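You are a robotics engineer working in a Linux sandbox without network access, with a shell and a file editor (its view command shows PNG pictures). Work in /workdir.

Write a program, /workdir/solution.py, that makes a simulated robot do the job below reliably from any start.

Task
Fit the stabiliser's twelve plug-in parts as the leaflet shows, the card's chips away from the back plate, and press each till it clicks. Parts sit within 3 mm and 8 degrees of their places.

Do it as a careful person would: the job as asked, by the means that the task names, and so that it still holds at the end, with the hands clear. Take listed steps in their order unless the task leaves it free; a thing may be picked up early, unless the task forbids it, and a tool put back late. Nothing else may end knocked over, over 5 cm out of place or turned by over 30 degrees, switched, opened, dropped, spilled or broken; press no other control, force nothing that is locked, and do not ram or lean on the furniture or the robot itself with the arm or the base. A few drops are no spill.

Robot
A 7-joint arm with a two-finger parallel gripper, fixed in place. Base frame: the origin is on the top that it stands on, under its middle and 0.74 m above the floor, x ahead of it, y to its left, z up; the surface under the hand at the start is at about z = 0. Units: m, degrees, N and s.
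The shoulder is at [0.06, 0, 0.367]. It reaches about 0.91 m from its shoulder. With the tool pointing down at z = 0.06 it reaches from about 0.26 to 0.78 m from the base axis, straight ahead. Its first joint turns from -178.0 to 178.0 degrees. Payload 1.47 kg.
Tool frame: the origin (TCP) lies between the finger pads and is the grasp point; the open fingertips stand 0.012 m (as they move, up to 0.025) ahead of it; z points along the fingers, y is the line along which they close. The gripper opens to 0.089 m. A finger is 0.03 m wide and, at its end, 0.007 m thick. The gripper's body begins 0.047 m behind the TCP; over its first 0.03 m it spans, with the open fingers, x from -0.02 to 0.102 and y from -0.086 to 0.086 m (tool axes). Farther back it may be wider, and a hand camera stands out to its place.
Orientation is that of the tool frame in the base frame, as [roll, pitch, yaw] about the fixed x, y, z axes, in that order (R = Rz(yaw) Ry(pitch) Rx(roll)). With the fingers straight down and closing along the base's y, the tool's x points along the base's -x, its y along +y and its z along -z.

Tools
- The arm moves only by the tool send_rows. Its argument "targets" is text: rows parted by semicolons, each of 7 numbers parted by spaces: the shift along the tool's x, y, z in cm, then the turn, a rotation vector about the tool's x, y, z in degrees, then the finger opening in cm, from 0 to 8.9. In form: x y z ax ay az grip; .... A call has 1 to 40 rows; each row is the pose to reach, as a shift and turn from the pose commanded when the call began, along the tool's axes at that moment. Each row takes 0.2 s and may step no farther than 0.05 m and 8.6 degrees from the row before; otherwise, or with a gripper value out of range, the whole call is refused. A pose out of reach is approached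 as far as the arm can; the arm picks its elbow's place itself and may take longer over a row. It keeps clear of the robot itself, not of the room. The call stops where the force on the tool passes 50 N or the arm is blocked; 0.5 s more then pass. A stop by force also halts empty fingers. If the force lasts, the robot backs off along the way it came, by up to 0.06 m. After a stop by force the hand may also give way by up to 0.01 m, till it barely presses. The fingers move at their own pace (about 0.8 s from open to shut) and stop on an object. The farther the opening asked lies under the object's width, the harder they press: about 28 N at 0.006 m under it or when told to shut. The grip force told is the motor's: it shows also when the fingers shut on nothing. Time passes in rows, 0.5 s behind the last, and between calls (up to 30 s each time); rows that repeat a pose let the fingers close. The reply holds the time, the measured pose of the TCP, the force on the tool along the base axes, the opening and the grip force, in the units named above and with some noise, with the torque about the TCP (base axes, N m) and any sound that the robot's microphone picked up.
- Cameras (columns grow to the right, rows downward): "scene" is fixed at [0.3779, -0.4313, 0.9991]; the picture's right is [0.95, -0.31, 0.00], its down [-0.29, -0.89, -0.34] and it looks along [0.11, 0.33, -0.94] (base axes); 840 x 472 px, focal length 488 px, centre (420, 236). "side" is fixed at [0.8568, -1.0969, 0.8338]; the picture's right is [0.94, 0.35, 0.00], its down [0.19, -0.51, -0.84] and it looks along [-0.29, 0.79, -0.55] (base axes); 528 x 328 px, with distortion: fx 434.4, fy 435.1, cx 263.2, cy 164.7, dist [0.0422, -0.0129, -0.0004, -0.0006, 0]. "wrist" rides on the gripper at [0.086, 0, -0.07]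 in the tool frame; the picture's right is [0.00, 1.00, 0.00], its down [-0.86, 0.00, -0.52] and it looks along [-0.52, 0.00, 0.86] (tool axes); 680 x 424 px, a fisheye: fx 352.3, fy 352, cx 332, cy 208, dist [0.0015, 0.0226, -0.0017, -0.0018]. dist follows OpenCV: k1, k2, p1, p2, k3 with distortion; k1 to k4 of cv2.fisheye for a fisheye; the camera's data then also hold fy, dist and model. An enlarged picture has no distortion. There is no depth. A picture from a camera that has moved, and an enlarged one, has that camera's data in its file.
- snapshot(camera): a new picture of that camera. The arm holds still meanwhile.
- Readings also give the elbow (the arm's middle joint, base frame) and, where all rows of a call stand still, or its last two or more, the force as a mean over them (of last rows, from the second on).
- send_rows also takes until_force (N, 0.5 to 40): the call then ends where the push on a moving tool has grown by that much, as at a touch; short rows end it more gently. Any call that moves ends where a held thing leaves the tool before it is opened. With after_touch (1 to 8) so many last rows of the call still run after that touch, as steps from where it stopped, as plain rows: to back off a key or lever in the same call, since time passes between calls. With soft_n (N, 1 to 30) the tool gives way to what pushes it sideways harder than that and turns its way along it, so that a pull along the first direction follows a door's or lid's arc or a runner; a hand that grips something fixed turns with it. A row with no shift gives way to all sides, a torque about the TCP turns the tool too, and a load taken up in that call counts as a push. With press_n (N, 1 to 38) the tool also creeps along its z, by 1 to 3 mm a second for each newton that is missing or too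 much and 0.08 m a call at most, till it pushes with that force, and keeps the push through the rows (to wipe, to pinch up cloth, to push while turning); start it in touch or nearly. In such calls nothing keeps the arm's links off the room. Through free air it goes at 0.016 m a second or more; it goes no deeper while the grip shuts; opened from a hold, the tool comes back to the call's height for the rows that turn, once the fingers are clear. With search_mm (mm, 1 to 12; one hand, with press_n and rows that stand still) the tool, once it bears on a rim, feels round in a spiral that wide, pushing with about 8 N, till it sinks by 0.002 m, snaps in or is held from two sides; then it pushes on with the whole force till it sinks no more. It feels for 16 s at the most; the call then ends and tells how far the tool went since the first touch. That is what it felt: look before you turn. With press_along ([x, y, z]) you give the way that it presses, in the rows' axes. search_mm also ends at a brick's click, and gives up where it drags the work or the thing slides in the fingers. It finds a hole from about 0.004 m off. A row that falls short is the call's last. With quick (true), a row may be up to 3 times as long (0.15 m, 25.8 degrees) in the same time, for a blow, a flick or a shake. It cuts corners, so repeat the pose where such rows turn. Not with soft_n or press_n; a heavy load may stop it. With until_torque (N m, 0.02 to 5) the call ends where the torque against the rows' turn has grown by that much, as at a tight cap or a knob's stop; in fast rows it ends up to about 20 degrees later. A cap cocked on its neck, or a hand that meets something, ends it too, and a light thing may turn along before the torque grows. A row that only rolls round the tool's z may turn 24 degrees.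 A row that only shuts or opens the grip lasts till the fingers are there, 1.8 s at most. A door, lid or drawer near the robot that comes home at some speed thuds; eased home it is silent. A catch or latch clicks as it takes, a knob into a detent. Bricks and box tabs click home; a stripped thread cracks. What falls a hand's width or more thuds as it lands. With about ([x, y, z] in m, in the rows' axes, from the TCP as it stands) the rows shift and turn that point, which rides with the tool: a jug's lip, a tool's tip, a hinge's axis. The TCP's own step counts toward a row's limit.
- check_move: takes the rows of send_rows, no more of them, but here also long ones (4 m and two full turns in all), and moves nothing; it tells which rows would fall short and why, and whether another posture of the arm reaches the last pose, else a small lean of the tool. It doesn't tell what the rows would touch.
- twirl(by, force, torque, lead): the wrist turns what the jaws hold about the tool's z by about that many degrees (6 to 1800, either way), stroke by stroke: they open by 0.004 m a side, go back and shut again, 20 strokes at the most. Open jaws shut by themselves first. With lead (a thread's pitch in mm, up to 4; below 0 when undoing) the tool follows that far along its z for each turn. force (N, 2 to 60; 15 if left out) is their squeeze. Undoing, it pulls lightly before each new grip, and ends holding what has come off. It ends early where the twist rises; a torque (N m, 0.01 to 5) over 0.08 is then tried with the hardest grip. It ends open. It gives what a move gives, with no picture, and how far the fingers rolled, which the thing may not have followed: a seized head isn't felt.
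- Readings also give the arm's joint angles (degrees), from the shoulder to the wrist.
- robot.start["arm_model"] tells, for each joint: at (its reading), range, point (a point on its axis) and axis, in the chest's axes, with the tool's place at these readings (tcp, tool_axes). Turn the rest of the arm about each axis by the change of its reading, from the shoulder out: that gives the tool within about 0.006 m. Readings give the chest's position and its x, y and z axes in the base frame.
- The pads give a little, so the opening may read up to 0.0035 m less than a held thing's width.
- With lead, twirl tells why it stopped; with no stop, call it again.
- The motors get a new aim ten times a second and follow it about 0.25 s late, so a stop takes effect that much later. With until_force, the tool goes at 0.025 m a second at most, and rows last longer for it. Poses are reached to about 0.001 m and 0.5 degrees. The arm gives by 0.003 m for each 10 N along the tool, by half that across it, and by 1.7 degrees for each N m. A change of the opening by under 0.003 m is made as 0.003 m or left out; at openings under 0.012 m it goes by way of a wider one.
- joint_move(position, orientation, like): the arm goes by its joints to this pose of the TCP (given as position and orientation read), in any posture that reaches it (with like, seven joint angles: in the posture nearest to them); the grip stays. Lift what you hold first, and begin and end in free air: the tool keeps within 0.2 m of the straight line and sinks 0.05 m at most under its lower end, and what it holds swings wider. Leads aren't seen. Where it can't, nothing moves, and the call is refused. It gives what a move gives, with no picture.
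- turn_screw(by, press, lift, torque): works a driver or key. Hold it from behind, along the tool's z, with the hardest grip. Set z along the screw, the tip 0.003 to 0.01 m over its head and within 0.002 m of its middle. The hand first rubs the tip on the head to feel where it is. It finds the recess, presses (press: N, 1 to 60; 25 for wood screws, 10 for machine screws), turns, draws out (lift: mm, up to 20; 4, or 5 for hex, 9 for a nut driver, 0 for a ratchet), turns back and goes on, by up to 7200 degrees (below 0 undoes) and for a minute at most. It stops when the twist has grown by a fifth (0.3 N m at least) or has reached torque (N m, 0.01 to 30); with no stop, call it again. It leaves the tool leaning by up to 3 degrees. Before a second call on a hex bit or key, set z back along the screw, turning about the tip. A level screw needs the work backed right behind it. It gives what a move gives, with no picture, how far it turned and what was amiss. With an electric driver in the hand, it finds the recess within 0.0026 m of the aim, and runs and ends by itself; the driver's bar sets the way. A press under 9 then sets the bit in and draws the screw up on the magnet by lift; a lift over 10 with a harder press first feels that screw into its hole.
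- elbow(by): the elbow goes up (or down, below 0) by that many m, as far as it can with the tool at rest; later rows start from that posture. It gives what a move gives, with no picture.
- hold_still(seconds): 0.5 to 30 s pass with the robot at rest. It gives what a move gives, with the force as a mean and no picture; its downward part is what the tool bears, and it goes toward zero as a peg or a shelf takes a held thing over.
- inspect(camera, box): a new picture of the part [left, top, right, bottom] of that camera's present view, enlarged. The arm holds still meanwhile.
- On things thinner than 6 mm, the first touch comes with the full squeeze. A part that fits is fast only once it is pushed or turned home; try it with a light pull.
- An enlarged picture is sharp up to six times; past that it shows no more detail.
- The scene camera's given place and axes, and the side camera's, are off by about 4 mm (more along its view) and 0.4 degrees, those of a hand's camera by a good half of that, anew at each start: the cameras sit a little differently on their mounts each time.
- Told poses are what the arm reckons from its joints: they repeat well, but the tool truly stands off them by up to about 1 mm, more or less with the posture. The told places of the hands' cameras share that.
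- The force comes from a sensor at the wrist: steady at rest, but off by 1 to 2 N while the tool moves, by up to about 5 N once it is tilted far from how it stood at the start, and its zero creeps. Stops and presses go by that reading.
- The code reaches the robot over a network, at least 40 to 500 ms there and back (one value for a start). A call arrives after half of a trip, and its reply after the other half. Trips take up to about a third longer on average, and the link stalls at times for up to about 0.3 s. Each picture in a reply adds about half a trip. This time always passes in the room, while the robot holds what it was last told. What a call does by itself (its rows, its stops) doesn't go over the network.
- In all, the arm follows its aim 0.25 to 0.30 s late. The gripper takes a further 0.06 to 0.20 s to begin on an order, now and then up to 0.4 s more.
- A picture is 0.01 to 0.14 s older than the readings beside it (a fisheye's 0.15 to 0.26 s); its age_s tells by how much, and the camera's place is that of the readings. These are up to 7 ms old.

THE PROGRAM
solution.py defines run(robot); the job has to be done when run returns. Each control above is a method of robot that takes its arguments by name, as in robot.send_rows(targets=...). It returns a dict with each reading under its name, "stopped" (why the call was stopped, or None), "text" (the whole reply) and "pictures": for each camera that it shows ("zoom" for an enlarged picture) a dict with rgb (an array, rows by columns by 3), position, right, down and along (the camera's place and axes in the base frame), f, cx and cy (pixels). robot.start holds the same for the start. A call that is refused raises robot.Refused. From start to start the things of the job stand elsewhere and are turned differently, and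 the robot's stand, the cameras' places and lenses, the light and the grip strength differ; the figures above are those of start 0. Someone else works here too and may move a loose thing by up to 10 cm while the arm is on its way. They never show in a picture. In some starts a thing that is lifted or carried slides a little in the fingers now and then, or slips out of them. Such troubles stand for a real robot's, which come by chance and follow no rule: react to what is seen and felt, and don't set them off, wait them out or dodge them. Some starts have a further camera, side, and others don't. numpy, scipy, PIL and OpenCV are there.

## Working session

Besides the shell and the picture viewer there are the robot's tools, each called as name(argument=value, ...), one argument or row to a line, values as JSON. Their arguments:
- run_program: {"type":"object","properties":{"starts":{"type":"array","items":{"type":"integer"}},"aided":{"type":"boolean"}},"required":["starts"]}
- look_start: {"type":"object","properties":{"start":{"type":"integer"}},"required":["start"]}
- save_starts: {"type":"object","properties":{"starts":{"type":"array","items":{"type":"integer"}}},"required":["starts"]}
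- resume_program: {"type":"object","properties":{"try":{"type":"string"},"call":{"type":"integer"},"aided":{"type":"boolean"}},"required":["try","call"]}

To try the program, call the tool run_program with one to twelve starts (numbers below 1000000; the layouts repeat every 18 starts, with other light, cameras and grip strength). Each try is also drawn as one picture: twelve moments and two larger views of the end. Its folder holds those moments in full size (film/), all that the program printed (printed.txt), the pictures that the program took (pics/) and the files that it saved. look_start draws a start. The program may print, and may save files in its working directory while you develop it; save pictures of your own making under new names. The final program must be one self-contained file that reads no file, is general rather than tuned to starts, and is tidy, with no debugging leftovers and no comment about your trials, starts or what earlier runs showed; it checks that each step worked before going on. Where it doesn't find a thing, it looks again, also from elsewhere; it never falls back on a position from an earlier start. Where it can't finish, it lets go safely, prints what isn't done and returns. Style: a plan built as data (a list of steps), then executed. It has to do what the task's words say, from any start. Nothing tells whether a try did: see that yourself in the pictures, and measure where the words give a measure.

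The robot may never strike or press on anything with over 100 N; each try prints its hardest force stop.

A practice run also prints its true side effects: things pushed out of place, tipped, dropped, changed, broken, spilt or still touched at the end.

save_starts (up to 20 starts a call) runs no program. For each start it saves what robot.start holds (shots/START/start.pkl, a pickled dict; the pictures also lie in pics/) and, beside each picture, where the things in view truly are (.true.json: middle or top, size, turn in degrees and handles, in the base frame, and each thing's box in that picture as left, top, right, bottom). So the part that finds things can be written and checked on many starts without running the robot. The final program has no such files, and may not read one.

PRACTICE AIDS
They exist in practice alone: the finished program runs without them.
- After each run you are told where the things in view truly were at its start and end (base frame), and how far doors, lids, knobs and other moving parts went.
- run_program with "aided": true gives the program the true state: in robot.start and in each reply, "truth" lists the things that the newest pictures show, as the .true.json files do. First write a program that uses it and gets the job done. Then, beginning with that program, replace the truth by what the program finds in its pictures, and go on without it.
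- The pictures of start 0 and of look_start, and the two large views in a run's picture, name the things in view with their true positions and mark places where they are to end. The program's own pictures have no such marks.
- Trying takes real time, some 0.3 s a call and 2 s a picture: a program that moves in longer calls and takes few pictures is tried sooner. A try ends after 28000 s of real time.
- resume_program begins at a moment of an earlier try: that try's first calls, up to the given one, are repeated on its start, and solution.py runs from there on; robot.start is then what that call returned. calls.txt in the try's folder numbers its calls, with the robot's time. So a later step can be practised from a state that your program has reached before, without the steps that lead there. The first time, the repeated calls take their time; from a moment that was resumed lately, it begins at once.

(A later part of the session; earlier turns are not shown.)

View /workdir/runs/010_start1/film.png

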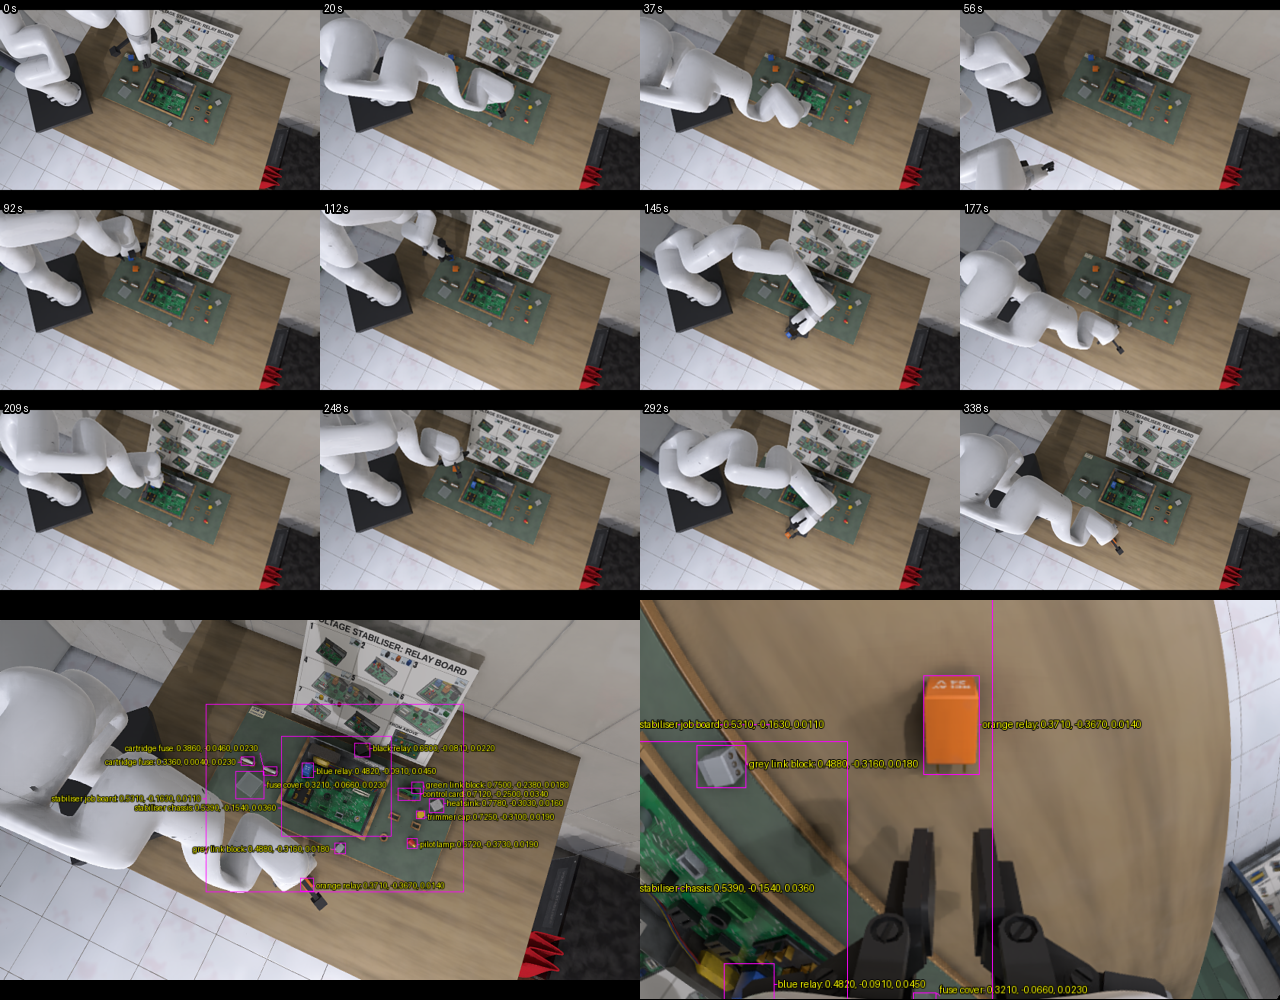

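```bash
cd /workdir; wc -l src/* dev/*; cat src/10_geometry.py src/20_arm.py src/30_camera.py
```

```text
       71 src/10_geometry.py
       80 src/20_arm.py
       55 src/30_camera.py
       34 src/31_colours.py
      115 src/32_solids.py
      165 src/35_models.py
      157 src/40_edges.py
       81 src/45_search.py
       70 src/50_room.py
      175 src/55_finding.py
      146 src/60_hand.py
       44 src/65_bench.py
      234 src/70_eyes.py
      167 src/80_grasps.py
       65 src/90_job.py
    71455 dev/ba0.pkl
       55 dev/ba0.py
       55 dev/ba1.py
       56 dev/base.py
        4 dev/build.sh
       30 dev/c1.py
       14 dev/c2.py
       14 dev/cmp.py
       16 dev/col.py
   802552 dev/data.pkl
        9 dev/data.py
       23 dev/devtools.py
       26 dev/e2.py
       19 dev/e3.py
       36 dev/e4.py
        8 dev/f1.py
       11 dev/f2.py
       30 dev/f3.py
       29 dev/f4.py
       10 dev/f5.py
       10 dev/kin0.py
       12 dev/lib.py
       12 dev/mont.py
       17 dev/o2.py
        8 dev/o3.py
       14 dev/o4.py
       20 dev/ortho.py
        8 dev/parts.pkl
       86 dev/pm.py
       13 dev/sheet.py
       13 dev/t1.py
       20 dev/t10.py
       13 dev/t11.py
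       20 dev/t12.py
        5 dev/t13.py
        6 dev/t2.py
        8 dev/t3.py
        8 dev/t4.py
        8 dev/t5.py
       23 dev/t6.py
       14 dev/t7.py
       21 dev/t8.py
       17 dev/t9.py
       21 dev/tab.py
       23 dev/truth.py
   876531 total
"""Fit the stabiliser's twelve plug-in parts in the order of its leaflet.

Lengths are millimetres, angles degrees, poses 4x4 matrices.
"""
import contextlib
import functools
import itertools
from dataclasses import dataclass, replace

import cv2
import numpy as np
from scipy.ndimage import gaussian_filter1d
from scipy.spatial import ConvexHull
from scipy.spatial.transform import Rotation

# --------------------------------------------------------------------------- geometry

X, Y, Z = np.eye(3)


def pose(rotation=np.eye(3), position=(0, 0, 0)):
    T = np.eye(4)
    T[:3, :3], T[:3, 3] = rotation, position
    return T


def shift(x=0.0, y=0.0, z=0.0):
    return pose(position=(x, y, z))


def turn(axis, angle):
    return pose(Rotation.from_rotvec(np.multiply(axis, angle), degrees=True).as_matrix())


def inv(T):
    return np.linalg.inv(T)


def apply(T, points):
    return np.asarray(points, float) @ T[:3, :3].T + T[:3, 3]


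def unit(v):
    return v / np.maximum(np.linalg.norm(v, axis=-1, keepdims=True), 1e-12)


def twist(v):
    """Pose from a shift (v[:3]) and a rotation vector (v[3:])."""
    return pose(Rotation.from_rotvec(v[3:], degrees=True).as_matrix(), v[:3])


def untwist(T):
    return np.r_[T[:3, 3], Rotation.from_matrix(T[:3, :3]).as_rotvec(degrees=True)]


def apart(A, B):
    """Distance and angle between two poses."""
    v = untwist(inv(A) @ B)
    return np.linalg.norm(v[:3]), np.linalg.norm(v[3:])


def heading(v):
    return np.degrees(np.arctan2(v[..., 1], v[..., 0]))


def wrap(angle, period=360):
    return (angle + period / 2) % period - period / 2



DOWN = turn(X, 180)     # the tool pointing straight down

# --------------------------------------------------------------------------- the arm


class Arm:
    """Kinematics, built from the robot's own description of its joints."""

    def __init__(self, start):
        model = start["arm_model"]
        chest = pose(np.array(start["chest axes"]).T, np.array(start["chest position"]) * 1000)
        self.points = apply(chest, np.array(model["point"]) * 1000)
        self.axes = unit(np.array(model["axis"]) @ chest[:3, :3].T)
        axes = Rotation.from_matrix(np.array(model["tool_axes"]).T).as_matrix()
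        self.tool = chest @ pose(axes, np.array(model["tcp"]) * 1000)
        self.at = np.array(model["at"])
        self.low, self.high = np.array(model["range"]).T
        self.shoulder = self.points[1]

    def forward(self, q):
        """Tool poses, joint points and joint axes for rows of joint angles."""
        q = np.atleast_2d(q)
        R, p = np.tile(np.eye(3), (len(q), 1, 1)), np.zeros((len(q), 3))
        points, axes = [], []
        for j, angle in enumerate(np.radians(q - self.at).T):
            points.append(R @ self.points[j] + p)
            axes.append(R @ self.axes[j])
            K = np.cross(np.eye(3), self.axes[j])
            s, c = np.sin(angle)[:, None, None], np.cos(angle)[:, None, None]
            R = R @ (np.eye(3) + s * K + (1 - c) * (K @ K))
            p = points[-1] - R @ self.points[j]
        T = np.tile(np.eye(4), (len(q), 1, 1))
        T[:, :3, :3], T[:, :3, 3] = R, p
        return T @ self.tool, np.stack(points, 1), np.stack(axes, 1)

    def follow(self, targets, q, rounds=25, tidy=0.0):
        """Joint angles near q that reach the targets, and whether they do."""
        q = np.array(np.broadcast_to(q, (len(targets), 7)), float)
        for left in range(rounds, -1, -1):
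            T, points, axes = self.forward(q)
            spin = Rotation.from_matrix(targets[:, :3, :3] @ T[:, :3, :3].transpose(0, 2, 1))
            error = np.hstack([(targets - T)[:, :3, 3] / 300, spin.as_rotvec()])
            if not left:
                break
            J = np.dstack([np.cross(axes, T[:, None, :3, 3] - points) / 300, axes])
            P = J @ np.linalg.inv(J.transpose(0, 2, 1) @ J + 1e-3 * np.eye(6))
            wish = np.radians(np.clip(q, self.low + 30, self.high - 30) - q) * 2
            wish[:, 2] -= np.radians(q[:, 2])
            wish *= tidy if left > 5 else 0
            error = error - (wish[:, None] @ J)[:, 0]
            step = np.degrees((P @ error[..., None])[..., 0] + wish)
            step /= np.maximum(1, np.abs(step).max(1, keepdims=True) / 25)
            q = np.clip(q + step, self.low + 6, self.high - 6)
            q[:, 3] = np.clip(q[:, 3], 34, 158)
        return q, np.abs(error).max(1) < 1e-3

    def solve(self, targets):
        """An elbow-up posture for each target, and how awkward it is (inf: out of reach)."""
        wrist = targets[:, :3, 3] - 250 * targets[:, :3, 2] - self.shoulder
        q = np.tile([0.0, 20, 0, 100, 0, 60, 0], (len(targets), 1))
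        q[:, 0] = heading(wrist)
        seeded = self.forward(q)[0]
        relative = seeded[:, :3, :3].transpose(0, 2, 1) @ targets[:, :3, :3]
        roll = relative[:, 1, 0] - relative[:, 0, 1], relative[:, 0, 0] + relative[:, 1, 1]
        q[:, 6] = np.clip(np.degrees(np.arctan2(*roll)), -160, 160)
        q, reached = self.follow(targets, q, tidy=0.4)
        near_limit = np.maximum(0, 25 - np.minimum(q - self.low, self.high - q)).sum(1)
        strain = near_limit / 10 + np.abs(q[:, 2]) / 30 + np.maximum(0, 50 - q[:, 3]) / 10
        strain += np.maximum(0, 20 - np.abs(q[:, 5])) / 10 + np.maximum(0, np.abs(q[:, 4]) - 70) / 40
        return q, np.where(reached & (np.abs(q[:, 2]) < 50), strain, np.inf)

    def balls(self, q):
        """Centres of balls (radius ARM_RADIUS) that fill the arm from the elbow to the wrist."""
        points = self.forward(q)[1]
        elbow, wrist, flange = points[:, 3], points[:, 4], points[:, 6]
        forearm = [elbow + (wrist - elbow) * t for t in np.linspace(0, 1, 6)]
        return np.stack(forearm + [(wrist + flange) / 2], 1)


ARM_RADIUS = 70


# --------------------------------------------------------------------------- pictures


def camera_pose(picture):
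    axes = np.array([picture["right"], picture["down"], picture["along"]]).T
    return pose(Rotation.from_matrix(axes).as_matrix(), np.array(picture["position"]) * 1000)


@dataclass
class View:
    """A picture without distortion, and the pose of the camera that took it."""
    rgb: np.ndarray
    pose: np.ndarray
    f: float
    centre: np.ndarray
    tool: np.ndarray = None     # for the wrist camera: where the tool stood
    robot: tuple = ()           # the robot's own pieces that may show, as (body, pose) pairs

    @property
    def eye(self):
        return self.pose[:3, 3]

    def project(self, points):
        p = (points - self.eye) @ self.pose[:3, :3]
        return self.centre + self.f * p[..., :2] / np.maximum(p[..., 2:], 1e-6)

    def rays(self, pixels):
        p = (np.asarray(pixels, float) - self.centre) / self.f
        return unit(np.concatenate([p, np.ones_like(p[..., :1])], -1) @ self.pose[:3, :3].T)

    def on_level(self, pixels, height):
        rays = self.rays(pixels)
        return self.eye + rays * (height - self.eye[2]) / np.minimum(rays[..., 2:], -1e-6)

    def scale(self, point):
        """Pixels to a millimetre at that point."""
        return self.f / ((point - self.eye) @ self.pose[:3, 2])

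    def shows(self, pixels, margin=0):
        size = np.array(self.rgb.shape[1::-1])
        return ((pixels >= margin) & (pixels <= size - 1 - margin)).all(-1)


def raw_pixels(lens, camera, points):
    """Where a camera's unenlarged picture shows the points."""
    p = apply(inv(camera), points)
    radius = np.maximum(np.hypot(p[..., 0], p[..., 1]), 1e-9)
    angle = np.arctan2(radius, p[..., 2])
    if lens.get("model") == "fisheye":
        reach = angle * (1 + sum(k * angle ** (2 * i + 2) for i, k in enumerate(lens["dist"])))
    else:
        reach = np.tan(np.minimum(angle, 1.5))
    return np.array([lens["cx"], lens["cy"]]) + lens["f"] * p[..., :2] * (reach / radius)[..., None]
```

```bash
cd /workdir; cat src/31_colours.py src/32_solids.py src/35_models.py
```

```text
# --------------------------------------------------------------------------- colours

HUES = {    # hue, its spread, and the weakest and strongest tint that count as the colour
    "blue": (183, 12, 0.35, 1.6), "orange": (1, 7, 0.56, 1.8), "red": (-27, 7, 0.45, 1.9),
    "yellow": (25, 5, 0.65, 1.9), "brass": (20, 7, 0.5, 1.8), "green": (105, 24, 0.33, 1.1),
    "mat": (95, 28, 0.08, 0.22), "wood": (8, 9, 0.2, 0.62),
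}
GREYS = {   # least and most warmth, least and most brightness
    "black": (-0.06, 0.1, 0, 85), "grey": (-0.09, 0.06, 80, 999), "white": (-0.06, 0.09, 80, 999),
    "clear": (-0.08, 0.14, 80, 999), "steel": (-0.07, 0.07, 0, 999), "robot": (-0.07, 0.07, 0, 999),
}
LOOK_ALIKES = {"orange": ["wood", "brass"], "brass": ["wood", "yellow", "orange"], "yellow": ["brass"],
               **dict.fromkeys(GREYS, list(GREYS))}
MAT_COLOUR = np.array([87, 100, 88])


def tint(rgb):
    """Warmth and greenness, which stay the same in light and shade."""
    r, g, b = np.moveaxis(np.log(np.asarray(rgb, np.float32) + 4), -1, 0)
    return np.stack([(r - b) / 2 ** .5, (2 * g - r - b) / 6 ** .5], -1)


def likeness(tints, colour):
    """From 0 to 1, how much the tints look like the named colour."""
    if colour in GREYS:
        coolest, warmest = GREYS[colour][:2]
        off = np.square((tints - np.clip(tints, (coolest, -0.05), (warmest, 0.055))) / 0.02).sum(-1)
    else:
        hue, spread, weakest, strongest = HUES[colour]
        strength = np.linalg.norm(tints, axis=-1)
        nearest = np.clip(strength, weakest, strongest)
        off = ((strength - nearest) / (0.2 * nearest + 0.01)) ** 2 + (wrap(heading(tints) - hue) / spread) ** 2
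    return np.exp(-off / 2)

# --------------------------------------------------------------------------- solids


class Solid:
    """A convex solid of one colour."""

    def __init__(self, points, colour):
        self.points, self.colour = np.array(points, float), colour
        hull = ConvexHull(self.points)
        same = np.abs(hull.equations[:, None] - hull.equations).max(-1) < 1e-4
        first, face = np.unique(same.argmax(1), return_inverse=True)
        self.planes = hull.equations[first]
        edges = sorted((*sorted(np.delete(hull.simplices[i], k)), *sorted((face[i], face[j])))
                       for i, around in enumerate(hull.neighbors) for k, j in enumerate(around)
                       if face[i] < face[j])
        self.edges = self.points[np.array(edges)[:, :2]]
        self.flanks = self.planes[np.array(edges)[:, 2:], :3]

    def depth(self, points):
        return -(points @ self.planes[:, :3].T + self.planes[:, 3]).max(-1)

    def moved(self, T):
        twin = object.__new__(Solid)
        twin.points, twin.colour = apply(T, self.points), self.colour
        twin.planes = self.planes @ inv(T)
        twin.edges, twin.flanks = apply(T, self.edges), self.flanks @ T[:3, :3].T
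        return twin


def block(x, y, z, colour, bevel=0.0):
    """A box between the given limits; a single number is a width centred on zero."""
    limits = np.array([(-v / 2, v / 2) if np.isscalar(v) else v for v in (x, y, z)], float)
    signs = np.array(list(itertools.product((-1, 1), repeat=3)))
    middle, half = limits.mean(1), np.ptp(limits, axis=1) / 2
    insets = bevel * (1 - np.eye(3)) if bevel else np.zeros((1, 3))
    return Solid(np.vstack([middle + signs * (half - inset) for inset in insets]), colour)


def turned(profile, colour, sides=32):
    """A round solid about z from (radius, height) pairs."""
    angles = np.arange(sides) * 2 * np.pi / sides
    return Solid([(r * np.cos(a), r * np.sin(a), z) for r, z in profile for a in angles], colour)


def placed(solids, x=0.0, y=0.0, z=0.0):
    return [solid.moved(shift(x, y, z)) for solid in solids]


class Body:
    """Solids that move together, with marks: lines that show on their faces."""

    def __init__(self, solids, marks=()):
        self.solids, self.marks = list(solids), list(marks)
        self.colours = np.array([s.colour for s in solids])
        self.planes = np.vstack([s.planes for s in solids])
        self.first_plane = np.cumsum([0] + [len(s.planes) for s in solids[:-1]])
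        self.edges = np.vstack([s.edges for s in solids])
        self.flanks = np.vstack([s.flanks for s in solids])
        self.points = np.vstack([s.points for s in solids])
        self.low, self.high = self.points.min(0), self.points.max(0)
        self.middle = (self.low + self.high) / 2
        self.radius = np.linalg.norm(self.points - self.middle, axis=1).max()
        self.area = np.sort(self.high - self.low)[1:].prod()    # of its broadest side

    @functools.lru_cache(None)
    def surface(self, spacing):
        """Evenly spread points on the outside of the body, their normals, colours and areas."""
        found = []
        for solid in self.solids:
            low, size = solid.points.min(0), np.ptp(solid.points, axis=0)
            counts = np.maximum(np.rint(size / spacing), 1).astype(int)
            cell = size / counts
            grid = low + (np.moveaxis(np.indices(counts), 0, -1) + 0.5) * cell
            for axis, sign in itertools.product(range(3), (-1, 1)):
                starts, way = np.take(grid, 0, axis).reshape(-1, 3), sign * np.eye(3)[axis]
                front = solid.planes[solid.planes[:, :3] @ way > 0.05]
                reach = -(starts @ front[:, :3].T + front[:, 3]) / (front[:, :3] @ way)
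                points, normals = starts + reach.min(1)[:, None] * way, front[reach.argmin(1), :3]
                keep = (np.abs(normals).argmax(1) == axis) & (solid.depth(points) > -0.01)
                for other in self.solids:
                    keep &= other.depth(points + normals / 10) < 0
                areas = cell.prod() / cell[axis] / np.abs(normals[keep, axis])
                found.append((points[keep], normals[keep], np.full(keep.sum(), solid.colour, "U8"), areas))
        return [np.concatenate(column) for column in zip(*found)]

    def cast(self, eye, rays):
        """Distance along each ray to the body (inf: it misses), the solid and the normal met."""
        slope = (rays @ self.planes[:, :3].T).astype(np.float32)
        slope[slope == 0] = 1e-9
        reach = -(self.planes[:, :3] @ eye + self.planes[:, 3]).astype(np.float32) / slope
        entering = np.where(slope < 0, reach, -np.inf)
        enter = np.maximum.reduceat(entering, self.first_plane, 1)
        leave = np.minimum.reduceat(np.where(slope > 0, reach, np.inf), self.first_plane, 1)
        enter[(enter > leave) | (enter < 0)] = np.inf
        distance = enter.min(1)
        return distance, enter.argmin(1), self.planes[(entering == distance[:, None]).argmax(1), :3]


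def cast(view, pixels, things):
    """Distance, colour and normal of what the pixels show among (body, pose) pairs."""
    rays = view.rays(pixels)
    distance, colour = np.full(len(rays), np.inf), np.full(len(rays), "", dtype="U8")
    normal = np.zeros((len(rays), 3))
    for body, T in things:
        towards = apply(T, body.middle) - view.eye
        near = np.flatnonzero(np.linalg.norm(np.cross(rays, towards), axis=1) < body.radius)
        if len(near):
            d, solid, n = body.cast(apply(inv(T), view.eye), rays[near] @ T[:3, :3])
            first = d < distance[near]
            hit = near[first]
            distance[hit], colour[hit] = d[first], body.colours[solid[first]]
            normal[hit] = n[first] @ T[:3, :3].T
    return distance, colour, normal


# --------------------------------------------------------------------------- the stabiliser
# The chassis frame lies on the table under the chassis's middle, y towards the back plate.

MAT = 11.0          # top of the job board
BOARD_TOP = 23.1    # top of the circuit board
MAT_X, MAT_Y = (-328.5, 329), (-160.8, 137.3)


def rim(width, depth, wall, z, colour):
    sides = [block(wall, depth, z, colour).moved(shift(x=s * (width - wall) / 2)) for s in (-1, 1)]
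    ends = [block(width - 2 * wall, wall, z, colour).moved(shift(y=s * (depth - wall) / 2)) for s in (-1, 1)]
    return sides + ends


def fuse_holder():
    clip = [block(7, 14.8, (27, 30.5), "brass"), block(7, (-7.4, -5.4), (27, 38.5), "brass"),
            block(7, (5.4, 7.4), (27, 38.5), "brass")]
    solids = [block(49.2, 49.2, (BOARD_TOP, 27), "black")]
    for end, y in itertools.product((-1, 1), (-12.95, 12.95)):
        solids += placed(clip, 13.9 * end, y) + placed([block(3, 10, (27, 36), "black")], 20.9 * end, y)
    return solids


RELAY_SOCKET = [block(23.9, 29.5, (BOARD_TOP, 33), "black")]
SOCKETS = {  # place on the circuit board, shape
    "blue relay": ((-84.5, 3.8), RELAY_SOCKET),
    "orange relay": ((-37.75, 3.8), RELAY_SOCKET),
    "black relay": ((9.0, 3.8), RELAY_SOCKET),
    "fuse cover": ((-71.55, -59.9), fuse_holder()),
    "control card": ((71.7, 9.75), [block(47.3, 9.5, (BOARD_TOP, 31.1), "white")]),
    "green link block": ((-4.8, -71.75), [block(25.5, 13.4, (BOARD_TOP, 30.1), "green")]),
    "grey link block": ((42.0, -71.75), [block(20.7, 13.4, (BOARD_TOP, 30.1), "grey")]),
    "trimmer cap": ((89.6, -61.9), [turned([(8, BOARD_TOP), (8, 32.1)], "grey"),
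                                    turned([(2.95, 32.1), (2.95, 43.1), (2.2, 43.9)], "brass")]),
    "heat sink": ((41.85, -32.0), [block(10.1, 4.7, (BOARD_TOP, 38.5), "black", 0.4)]),
    "pilot lamp": ((-7.9, -37.0), [turned([(10, BOARD_TOP), (10, 31)], "black")]),
}
CIRCUIT_BOARD = Body([block((-109.3, 109.4), (-89.7, 31.6), (21.5, BOARD_TOP), "green")]
                     + [s for place, shape in SOCKETS.values() for s in placed(shape, *place)])
FRAME = Body(rim(260.6, 210.7, 9.3, (MAT, 18), "wood") + rim(240, 190, 2.5, (MAT, 21.5), "steel")
             + [block(236, 186, (MAT, 13), "steel"), block(240, (92, 95), (MAT, 56.5), "steel")])
TRANSFORMER = Body([block((-103.5, -20), (47.8, 77.8), (13, 60.5), "steel"),
                    block((-86, -38), (36, 91), (22, 52), "yellow", 5)])
WIRES = Body([block((-38, 108), (28, 58), (20, 40), "mixed")])
NESTS = [Body(placed(shape, x, y)) for x, y, shape in (
    (-184.7, -32, rim(49, 16, 2.5, (MAT, 21), "wood")), (-254.7, -32, rim(49, 16, 2.5, (MAT, 21), "wood")),
    (189.6, 56.3, [block(57, 15.3, (MAT, 18.6), "wood")]), (175, -12, rim(28, 17, 3.5, (MAT, 16), "wood")),
    (239.8, -12, rim(23, 17, 3.5, (MAT, 16), "wood")), (174.6, -76.8, [turned([(11, MAT), (11, 16)], "wood")]))]
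JOB_BOARD = Body([block((-326.8, 327.4), (-159.1, 135.5), (10, MAT), "mat"), block(MAT_X, MAT_Y, (0, 10), "wood")])
LEAFLET = Body([Solid([(x, y, z) for x in (-232, 232) for y, z in ((160, 0), (345, 268), (356, 268), (356, 0))],
                      "mixed")])
WALL = Body([block(1400, (378, 450), (0, 2000), "white")])
LABEL = Body([block((-325, -277), (102, 132), (MAT, MAT + 0.1), "mixed")])
SCENERY = [JOB_BOARD, FRAME, TRANSFORMER, WIRES, CIRCUIT_BOARD, LEAFLET, LABEL, *NESTS]
LANDMARKS = Body([solid for body in (JOB_BOARD, FRAME, CIRCUIT_BOARD, *NESTS) for solid in body.solids])


def relay(colour):
    blades = [block(0.8, 4.4, (0, 7), "brass").moved(shift(x, y)) for x in (-6, 6) for y in (-7.35, 0, 7.35)]
    return Body([block(21, 28, (7, 38), colour, 1), *blades])


def link_block(width, colour):
    return Body([block(width, 13, (7, 23), colour, 1), block(width - 1.6, 8.4, (0, 7.6), colour, 0.5)])


def heat_sink():
    seams = [((-7.6, 16.6), (7.6, 16.6)), ((-7.6, 2), (-7.6, 24)), ((7.6, 2), (7.6, 24))]
    return Body([block(27.8, 10, (0, 26), "white", 0.5)],
                [[(x, y, z) for x, z in seam] for seam in seams for y in (-5, 5)])


FUSE = Body([turned([(4.6, -18.9), (5.1, -18.4), (5.1, 18.4), (4.6, 18.9)], "white").moved(turn(Y, 90))])
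COVER = Body([block(54, 54, (0, 23), "clear")])
CARD = Body([block(53.6, 1.8, (8, 46), "green"), block(40, 1.8, (0, 8), "brass"),
             block((-22, -2), (-4.1, -0.9), (16, 23.7), "black"), block((4.2, 13), (-4, -0.9), (12, 17.5), "black"),
             block((15, 22.8), (-7, -0.9), (13.7, 24.4), "blue", 0.3)])
CAP = Body([turned([(9.7, 0), (9.7, 11.2)], "yellow"), turned([(9.4, 11.2), (9.4, 15), (8.4, 16)], "yellow")])
LAMP = Body([turned([(8, 8), (8, 22), (5, 25)], "red"), turned([(5.2, 0), (5.95, 0.8), (5.95, 8)], "brass")])


@dataclass(eq=False)
class Part:
    """A plug-in part. Its frame stands as the part does when fitted: z up, y to the back plate."""
    name: str
    body: Body
    seat: np.ndarray        # in the chassis frame
    travel: float           # from the socket's mouth to the seat
    widths: dict            # between the faces that the pads may take, by axis
    turns: int = 2          # how many ways round it fits
    axis: int = None        # of a round part
    nests: tuple = ()       # poses in the job board's nests, in the chassis frame
    pose: np.ndarray = None  # in the base frame, while it is known
    fitted: bool = False

    @property
    def colour(self):
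        return self.body.colours[0]

    @property
    def place(self):
        return apply(self.pose, self.body.middle)

    def spins(self):
        """The turns that leave it as it is."""
        rolls = range(0, 360, 20) if self.axis is not None else [0]
        return np.array([turn(Z, 360 * i / self.turns) @ turn(np.eye(3)[self.axis or 0], roll)
                         for i in range(self.turns) for roll in rolls])

    def angle(self, A, B):
        """How far two poses are turned apart, leaving out turns that do not show."""
        traces = np.einsum("ij,kji->k", (inv(A) @ B)[:3, :3], self.spins[:, :3, :3])
        return np.degrees(np.arccos(np.clip((traces.max() - 1) / 2, -1, 1)))


def leaflet_parts():
    """The twelve parts in the order of the leaflet's steps."""
    def seat(name, z, y=0.0):
        return shift(*SOCKETS[name][0], z) @ shift(y=y)

    def part(name, body, z, *rest, **options):
        return Part(name, body, seat(name, z), *rest, **options)

    fuse = dict(widths={0: 37.8, 1: 10.2}, axis=0, nests=(shift(-184.8, -32, 22.9), shift(-254.8, -32, 22.9)))
    return [
        *(part(f"{colour} relay", relay(colour), 26, 7, {0: 21, 1: 28, 2: 38}) for colour in ("blue", "orange", "black")),
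        Part("rear fuse", FUSE, seat("fuse cover", 35.6, 12.95), 7, **fuse),
        Part("front fuse", FUSE, seat("fuse cover", 35.6, -12.95), 7, **fuse),
        part("fuse cover", COVER, BOARD_TOP, 18, {0: 54, 1: 54}, turns=4),
        part("control card", CARD, BOARD_TOP, 8, {1: 1.8}, turns=1, nests=(shift(190, 58.1, MAT) @ turn(X, 1.2),)),
        part("green link block", link_block(22, "green"), BOARD_TOP, 7, {0: 22, 1: 13, 2: 23}),
        part("grey link block", link_block(17, "grey"), BOARD_TOP, 7, {0: 17, 1: 13, 2: 23}),
        part("trimmer cap", CAP, 32.1, 12, {1: 19.4}, turns=1, axis=2),
        part("heat sink", heat_sink(), BOARD_TOP, 15.5, {0: 27.8, 1: 10, 2: 26}),
        part("pilot lamp", LAMP, BOARD_TOP, 8, {1: 16, 2: 25}, turns=1, axis=2),
    ]


# --------------------------------------------------------------------------- the gripper

PAD_WIDTH, PAD_LENGTH = 30, 30
HAND = Body([block(40, 130, (-80, -47), "robot"), block((20, 102), 64, (-100, -47), "robot"),
             block((-42, 42), 100, (-175, -77), "robot"), block((-54, -30), 70, (-148, -97), "robot")])


def tip(opening):
    """How far the fingertips stand ahead of the TCP; the fingers swing on links."""
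    return 25.3 - 55.7 + np.sqrt(55.7 ** 2 - ((opening - 17) / 2) ** 2)


@functools.lru_cache(None)
def fingers(narrow, wide):
    """The space that both fingers sweep between two openings: their pads, and the links behind."""
    ahead, inner, outer = max(tip(narrow), tip(wide)), narrow / 2, wide / 2
    pad = [block(PAD_WIDTH, (inner, outer + 7), (ahead - 40, ahead), "robot"),
           block(14, (inner + 7, outer + 13), (ahead - 45, ahead - 11), "robot")]
    link = [Solid([(x, y, z) for x in (-17, 17) for y, z in (
        (inner, ahead - 40), (outer + 22, ahead - 38), (outer + 42, -42), (outer + 42, -50), (8, -50))], "robot")]
    return tuple(Body(side + [s.moved(turn(Z, 180)) for s in side]) for side in (pad, link))


STAND = Body([block((-215, 119), (-139, 249), (0, 30), "robot"), turned([(80, 0), (80, 130)], "robot")])
ARM_PIECE = Body([block(160, 160, 160, "robot", 40)])
```

```bash
cd /workdir; cat src/40_edges.py src/45_search.py src/50_room.py
```

```text
# --------------------------------------------------------------------------- fitting models to edges


@dataclass
class Edges:
    """Points on a body's edges as one view shows them, and what was found across each."""
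    view: View
    points: np.ndarray          # in the body's frame
    pixels: np.ndarray
    normals: np.ndarray         # in the picture, pointing out of the body
    colours: np.ndarray         # on the inner side
    kinds: np.ndarray           # OUTLINE, CREASE or MARK
    scale: float = 1.0
    offsets: np.ndarray = None  # the places searched along the normals
    strength: np.ndarray = None


OUTLINE, CREASE, MARK = range(3)


def visible_edges(view, body, T, others=(), spacing=1.0):
    eye = apply(inv(T), view.eye)
    facing = (body.flanks * (eye - body.edges[:, :1])).sum(-1) > 0
    sharp = (body.flanks[:, 0] * body.flanks[:, 1]).sum(-1) < 0.85
    lines = body.edges[(facing[:, 0] != facing[:, 1]) | (facing.all(1) & sharp)]
    plain = len(lines)
    lines = np.vstack([lines, np.reshape(body.marks, (-1, 2, 3))])
    lengths = np.linalg.norm(lines[:, 1] - lines[:, 0], axis=1)
    ends = np.cumsum(lengths)
    along = np.arange(spacing / 2, ends[-1], spacing)
    line = np.searchsorted(ends, along)
    direction = unit(lines[line, 1] - lines[line, 0])
    points = lines[line, 1] - direction * (ends[line] - along)[:, None]
    world = apply(T, points)
    pixels = view.project(world)
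    tangent = view.project(apply(T, points + direction)) - pixels
    keep = view.shows(pixels, 4) & (view.scale(world) > 0) & (np.linalg.norm(tangent, axis=1) > 0.3 * view.scale(world))
    points, world, pixels, is_mark = points[keep], world[keep], pixels[keep], line[keep] >= plain
    normals = unit(tangent[keep]) @ [[0, 1], [-1, 0]]
    sides = cast(view, np.vstack([pixels - normals * .6, pixels + normals * .6]), [(body, T), *others])
    depth, colour, normal = (np.stack(np.split(a, 2), 1) for a in sides)
    distance = np.linalg.norm(world - view.eye, axis=1)
    gap = np.minimum(depth - distance[:, None], 1e4)
    inner = np.abs(gap).argmin(1)
    rows = np.arange(len(points))
    slack = 1.3 + 3 / view.scale(world)
    keep = (np.abs(gap[rows, inner]) < slack) & (gap.min(1) > -slack)
    differs = colour[:, 0] != colour[:, 1]
    folds = (normal[:, 0] * normal[:, 1]).sum(1) < 0.85
    keep &= (differs | folds | is_mark) & np.isin(colour[rows, inner], body.colours)
    kinds = np.where(is_mark, MARK, np.where(differs, OUTLINE, CREASE))
    normals = normals * (1 - 2 * inner)[:, None]
    return Edges(view, points[keep], pixels[keep], normals[keep], colour[rows, inner][keep], kinds[keep])


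def search_edges(edges, reach):
    """Fill in how much each place across the edges, up to `reach` pixels off, looks like one."""
    stride = max(1.0, reach / 24)
    count = int(reach / stride) + 4
    across = np.arange(-count, count + 1) * stride
    tangents = edges.normals @ [[0, 1], [-1, 0]]
    profile = 0
    for slide in (-2, -1, 0, 1, 2):
        at = (edges.pixels + tangents * slide * stride)[:, None] + edges.normals[:, None] * across[:, None]
        at = at.astype(np.float32)
        profile = profile + cv2.remap(edges.view.rgb, at[..., 0], at[..., 1], cv2.INTER_LINEAR,
                                      borderMode=cv2.BORDER_REPLICATE) / 5
    slope = gaussian_filter1d(profile, 0.9, axis=1, order=1)
    slope /= gaussian_filter1d(profile, 2.5, axis=1) + 12
    bright = slope.mean(-1)
    step = np.sqrt(bright ** 2 + 3 * ((slope - bright[..., None]) ** 2).sum(-1))
    strength = np.minimum(step / 0.04, 1) * (1 + step)
    tints = tint(profile)
    for colour in set(edges.colours[edges.kinds == OUTLINE]):
        rows = (edges.colours == colour) & (edges.kinds == OUTLINE)
        inside = np.roll(likeness(tints[rows], colour), 3, 1)
        outside = np.roll(likeness(tints[rows], colour), -3, 1)
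        strength[rows] *= 0.3 + 0.7 * inside * (1 - 0.7 * outside)
    before, after = np.roll(step, 1, 1), np.roll(step, -1, 1)
    peak = (step >= before) & (step > after)
    fine = (after - before) / (2 * np.maximum(2 * step - before - after, 1e-9))
    edges.offsets = (across + np.clip(fine, -.5, .5) * stride)[:, 3:-3]
    edges.strength = np.where(peak, strength, 0)[:, 3:-3]
    return edges


def match(edges, pixels, sigma):
    """For edge points now at `pixels`: the way to the likeliest edge along the normal, and its merit."""
    misses = edges.offsets - ((pixels - edges.pixels) * edges.normals).sum(1)[:, None]
    merit = edges.strength * np.exp(-(misses / sigma) ** 2 / 2)
    best = merit.argmax(1)
    rows = np.arange(len(best))
    return misses[rows, best], merit[rows, best]


def adjust(sets, project, spreads, reach, start=None):
    """Parameters (with the given prior spreads) that bring the edge sets onto what was found.

    project(x, i) gives the pixels of set i; reach is the search range in mm.
    """
    x = np.zeros(len(spreads)) if start is None else start.copy()
    scales = [e.scale for e in sets]
    base = [project(x, i) for i in range(len(sets))]
    slopes = [np.stack([((project(x + dx, i) - base[i]) * e.normals).sum(1) * 10
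                        for dx in np.eye(len(x)) / 10], 1) for i, e in enumerate(sets)]
    for share in (.7, .5, .35, .25, .18, .13, .1, .1):
        H, g = np.diag(1 / np.square(spreads)), -x / np.square(spreads)
        for i, e in enumerate(sets):
            sigma = max(reach * share * scales[i], 1.2)
            miss, merit = match(e, project(x, i), sigma)
            weight = merit * np.where(e.kinds == OUTLINE, 1, 0.3) / (sigma ** 2 + miss ** 2)
            H += slopes[i].T * weight @ slopes[i]
            g += slopes[i].T @ (weight * miss)
        x += np.linalg.solve(H, g)
    return x


def read_edges(view, body, T, others, reach, spacing=1.0):
    edges = visible_edges(view, body, T, others(view), spacing)
    if len(edges.points) < 6:
        return None
    edges.scale = np.median(view.scale(apply(T, edges.points)))
    return search_edges(edges, reach * edges.scale + 1)


def agreement(sets, T, kind=OUTLINE):
    """From 0 to 1, the share of the body's edges that the pictures bear out."""
    merits = [match(e, e.view.project(apply(T, e.points)), max(0.25 * e.scale, 1.2))[1][e.kinds == kind]
              for e in sets]
    merits = np.minimum(np.concatenate(merits + [[]]) / 0.7, 1)
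    return merits.sum() / (len(merits) + 3)


def fit(views, body, T, others, freedom, spreads, reaches=(3, 1)):
    """The pose of a body that suits the views, and how well it does.

    freedom(T, x) is the pose that the parameters x make of T.
    """
    first, x, sets = T, np.zeros(len(spreads)), []
    for reach in reaches:
        spacing = max(1.0, body.radius / 25)
        sets = [e for e in (read_edges(v, body, T, others, reach, spacing) for v in views) if e]
        if not sets:
            return T, 0.0, sets
        x = adjust(sets, lambda x, i: sets[i].view.project(apply(freedom(first, x), sets[i].points)),
                   spreads, reach, x)
        T = freedom(first, x)
    return T, agreement(sets, T), sets


def about(body, frame=np.eye(4)):
    """Freedom to shift along the frame's axes and to turn about the body's middle."""
    def freedom(T, x):
        pivot = pose(frame[:3, :3], apply(T, body.middle))
        return pivot @ twist(x) @ inv(pivot) @ T
    return freedom

# --------------------------------------------------------------------------- finding the chassis

PLAN_TINTS = {"green": (-0.15, 0.5), "mat": (0, 0.14), "wood": (0.4, 0.05), "": (0.4, 0.05),
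              "yellow": (0.7, 0.4), "brass": (0.5, 0.2)}


def sample(image, pixels):
    pixels = np.asarray(pixels, np.float32)
    return cv2.remap(image, pixels[..., 0], pixels[..., 1], cv2.INTER_LINEAR, borderMode=cv2.BORDER_REPLICATE)


def level_grid(x, y, z, cell):
    x, y = np.meshgrid(np.arange(*x, cell), np.arange(*y, cell))
    return np.stack([x, y, np.full(x.shape, z)], -1)


def smoothed(view, point, size):
    """The picture, blurred by `size` mm at the point's distance."""
    return cv2.GaussianBlur(view.rgb, (0, 0), max(size * view.scale(point), 0.3))


def match_chassis(view, guess, extent, yaws, cell):
    """The chassis pose within `extent` of a guess whose plan best matches the picture's colours."""
    x, y = (-370, 370), (-200, 200)
    if view.tool is not None:
        x, y = (-140, 140), (-115, 40)
    grid = level_grid(x, y, 20, cell)
    above = View(None, shift(z=5000) @ DOWN, 1000, np.zeros(2))
    colours = cast(above, above.project(grid).reshape(-1, 2), [(body, np.eye(4)) for body in SCENERY])[1]
    plan = np.array([PLAN_TINTS.get(c, (0, 0)) for c in colours], np.float32).reshape(*grid.shape[:2], 2)
    tints = tint(smoothed(view, guess[:3, 3], cell / 2))
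    grid = level_grid(np.add(x, (-extent, extent)), np.add(y, (-extent, extent)), 20, cell)
    found = []
    for yaw in yaws:
        pixels = view.project(apply(guess @ turn(Z, yaw), grid))
        seen = np.where(view.shows(pixels)[..., None], sample(tints, pixels), tints.mean((0, 1)))
        scores = cv2.matchTemplate(seen + np.float32(1e-2) * np.sin(grid[..., :2], dtype=np.float32),
                                   plan, cv2.TM_CCOEFF_NORMED)
        _, best, _, place = cv2.minMaxLoc(scores)
        found.append((best, guess @ turn(Z, yaw) @ shift(*(np.multiply(place, cell) - extent))))
    return max(found, key=lambda pair: pair[0])


def colour_gains(views, things):
    """Gains for red, green and blue that give the mat its proper colour and brightness."""
    found = []
    for view in views:
        height, width = view.rgb.shape[:2]
        pixels = level_grid((4, width - 4), (4, height - 4), 0, 9)[..., :2].reshape(-1, 2)
        on_mat = pixels[cast(view, pixels, things(view))[1] == "mat"].astype(int)
        found.append(cv2.blur(view.rgb, (5, 5))[on_mat[:, 1], on_mat[:, 0]])
    logs = np.log(np.vstack(found) + 4.0)
    mat = np.exp(np.median(logs - logs[:, 1:2], axis=0) + np.percentile(logs[:, 1], 65))
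    return (MAT_COLOUR + 4) / mat


def balanced(rgb, gains):
    """The picture under the gains; overexposed places stay white."""
    return np.minimum(rgb * gains, 255 * gains.min()).astype(np.float32)


def fit_mount(views, chassis, told_mount):
    """The chassis pose and the wrist camera's error that together suit views of the circuit board."""
    stray = [0.3, 0.3, 0.3, 0.05, 0.05, 0.05]      # of each view on its own
    spreads = np.r_[10, 10, 0.3, 0.05, 0.05, 2, [2.5] * 3, [0.35] * 3, stray * len(views)]
    matches = [match_chassis(view, chassis, 12, (-1, 0, 1), 1.5)[1] for view in views]
    x = np.concatenate([np.zeros(12)] + [untwist(inv(chassis) @ T) for T in matches])

    def board(x, i):
        return chassis @ twist(x[:6]) @ twist(x[12 + 6 * i:18 + 6 * i])

    def seen(x, i):
        return replace(views[i], pose=views[i].tool @ told_mount @ twist(x[6:12]))

    for reach in (5, 3.5, 2, 1):
        sets = [read_edges(seen(x, i), CIRCUIT_BOARD, board(x, i), lambda view: [(FRAME, chassis)], reach, 1.5)
                for i in range(len(views))]
        x = adjust(sets, lambda x, i: seen(x, i).project(apply(board(x, i), sets[i].points)), spreads, reach, x)
    fits = [agreement([replace(e, view=seen(x, i))], board(x, i)) for i, e in enumerate(sets)]
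    return chassis @ twist(x[:6]), twist(x[6:12]), min(fits)

# --------------------------------------------------------------------------- clearance


def cloud(body, spacing):
    """Points that cover the faces and edges of a body."""
    lines = [np.linspace(a, b, int(np.linalg.norm(b - a) / spacing) + 2) for a, b in body.edges]
    points = np.vstack([*lines, body.surface(spacing * 1.5)[0]])
    return points[np.unique(np.round(points / spacing * 1.5), axis=0, return_index=True)[1]]


@functools.lru_cache(None)
def gripper_clouds(narrow, wide):
    """The gripper's pads, finely, and the rest of it, coarsely."""
    pads, links = fingers(narrow, wide)
    return cloud(pads, 2.5), np.vstack([cloud(links, 10), cloud(HAND, 12)])


def place_all(poses, points):
    return points.astype(np.float32) @ poses[:, :3, :3].transpose(0, 2, 1).astype(np.float32) \
        + poses[:, None, :3, 3].astype(np.float32)


class Room:
    """The height of whatever stands at each square millimetre around the chassis."""
    CORNER, SIZE = np.array([-700, -500]), np.array([1400, 950])

    def __init__(self, chassis, things, heights=None):
        self.chassis, self.widened = chassis, {}
        self.heights = np.zeros(self.SIZE, np.float32) if heights is None else heights.copy()
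        for body, T in things:
            for solid in body.solids:
                self.draw(solid.moved(shift(*-self.CORNER) @ inv(chassis) @ T))

    def plus(self, things):
        return Room(self.chassis, things, self.heights)

    def draw(self, solid):
        low = np.clip(np.floor(solid.points[:, :2].min(0)), 0, self.SIZE - 1).astype(int)
        high = np.clip(np.ceil(solid.points[:, :2].max(0)), 0, self.SIZE - 1).astype(int) + 1
        x, y = np.mgrid[low[0]:high[0], low[1]:high[1]]
        inside = np.zeros(x.shape, np.uint8)
        corners = np.round(solid.points[:, 1::-1] - low[::-1]).astype(np.int32)
        cv2.fillConvexPoly(inside, cv2.convexHull(corners), 1)
        top = np.full(x.shape, solid.points[:, 2].max())
        for a, b, c, d in solid.planes[solid.planes[:, 2] > 0.3]:
            top = np.minimum(top, -(a * x + b * y + d) / c)
        self.heights[x, y] = np.maximum(self.heights[x, y], top * inside)

    def headroom(self, points, margin):
        """Height of points over all that lies within `margin` of them sideways."""
        if margin not in self.widened:
            disc = cv2.getStructuringElement(cv2.MORPH_ELLIPSE if 1 < margin < 8 else cv2.MORPH_RECT,
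                                             (2 * margin + 1,) * 2)
            self.widened[margin] = cv2.dilate(self.heights, disc)
        back = inv(self.chassis).astype(np.float32)
        local = points @ back[:3, :3].T + back[:3, 3]
        cell = np.clip(np.rint(local[..., :2]).astype(np.int32) - self.CORNER, 0, self.SIZE - 1)
        return local[..., 2] - self.widened[margin][cell[..., 0], cell[..., 1]]

    def gap(self, tools, openings, margin=1, stride=1):
        """How far the gripper could sink from each pose, keeping `margin` from things beside it."""
        pads, rest = (points[::stride] for points in gripper_clouds(*map(round, openings)))
        gaps = [np.minimum(self.headroom(place_all(some, pads), margin).min(1),
                           self.headroom(place_all(some, rest), margin + 7).min(1) - 3)
                for some in np.array_split(tools, len(tools) // 500 + 1)]
        return np.concatenate(gaps)

    def arm_gap(self, arm, joints):
        return self.headroom(arm.balls(joints), ARM_RADIUS).min(1) - ARM_RADIUS
```

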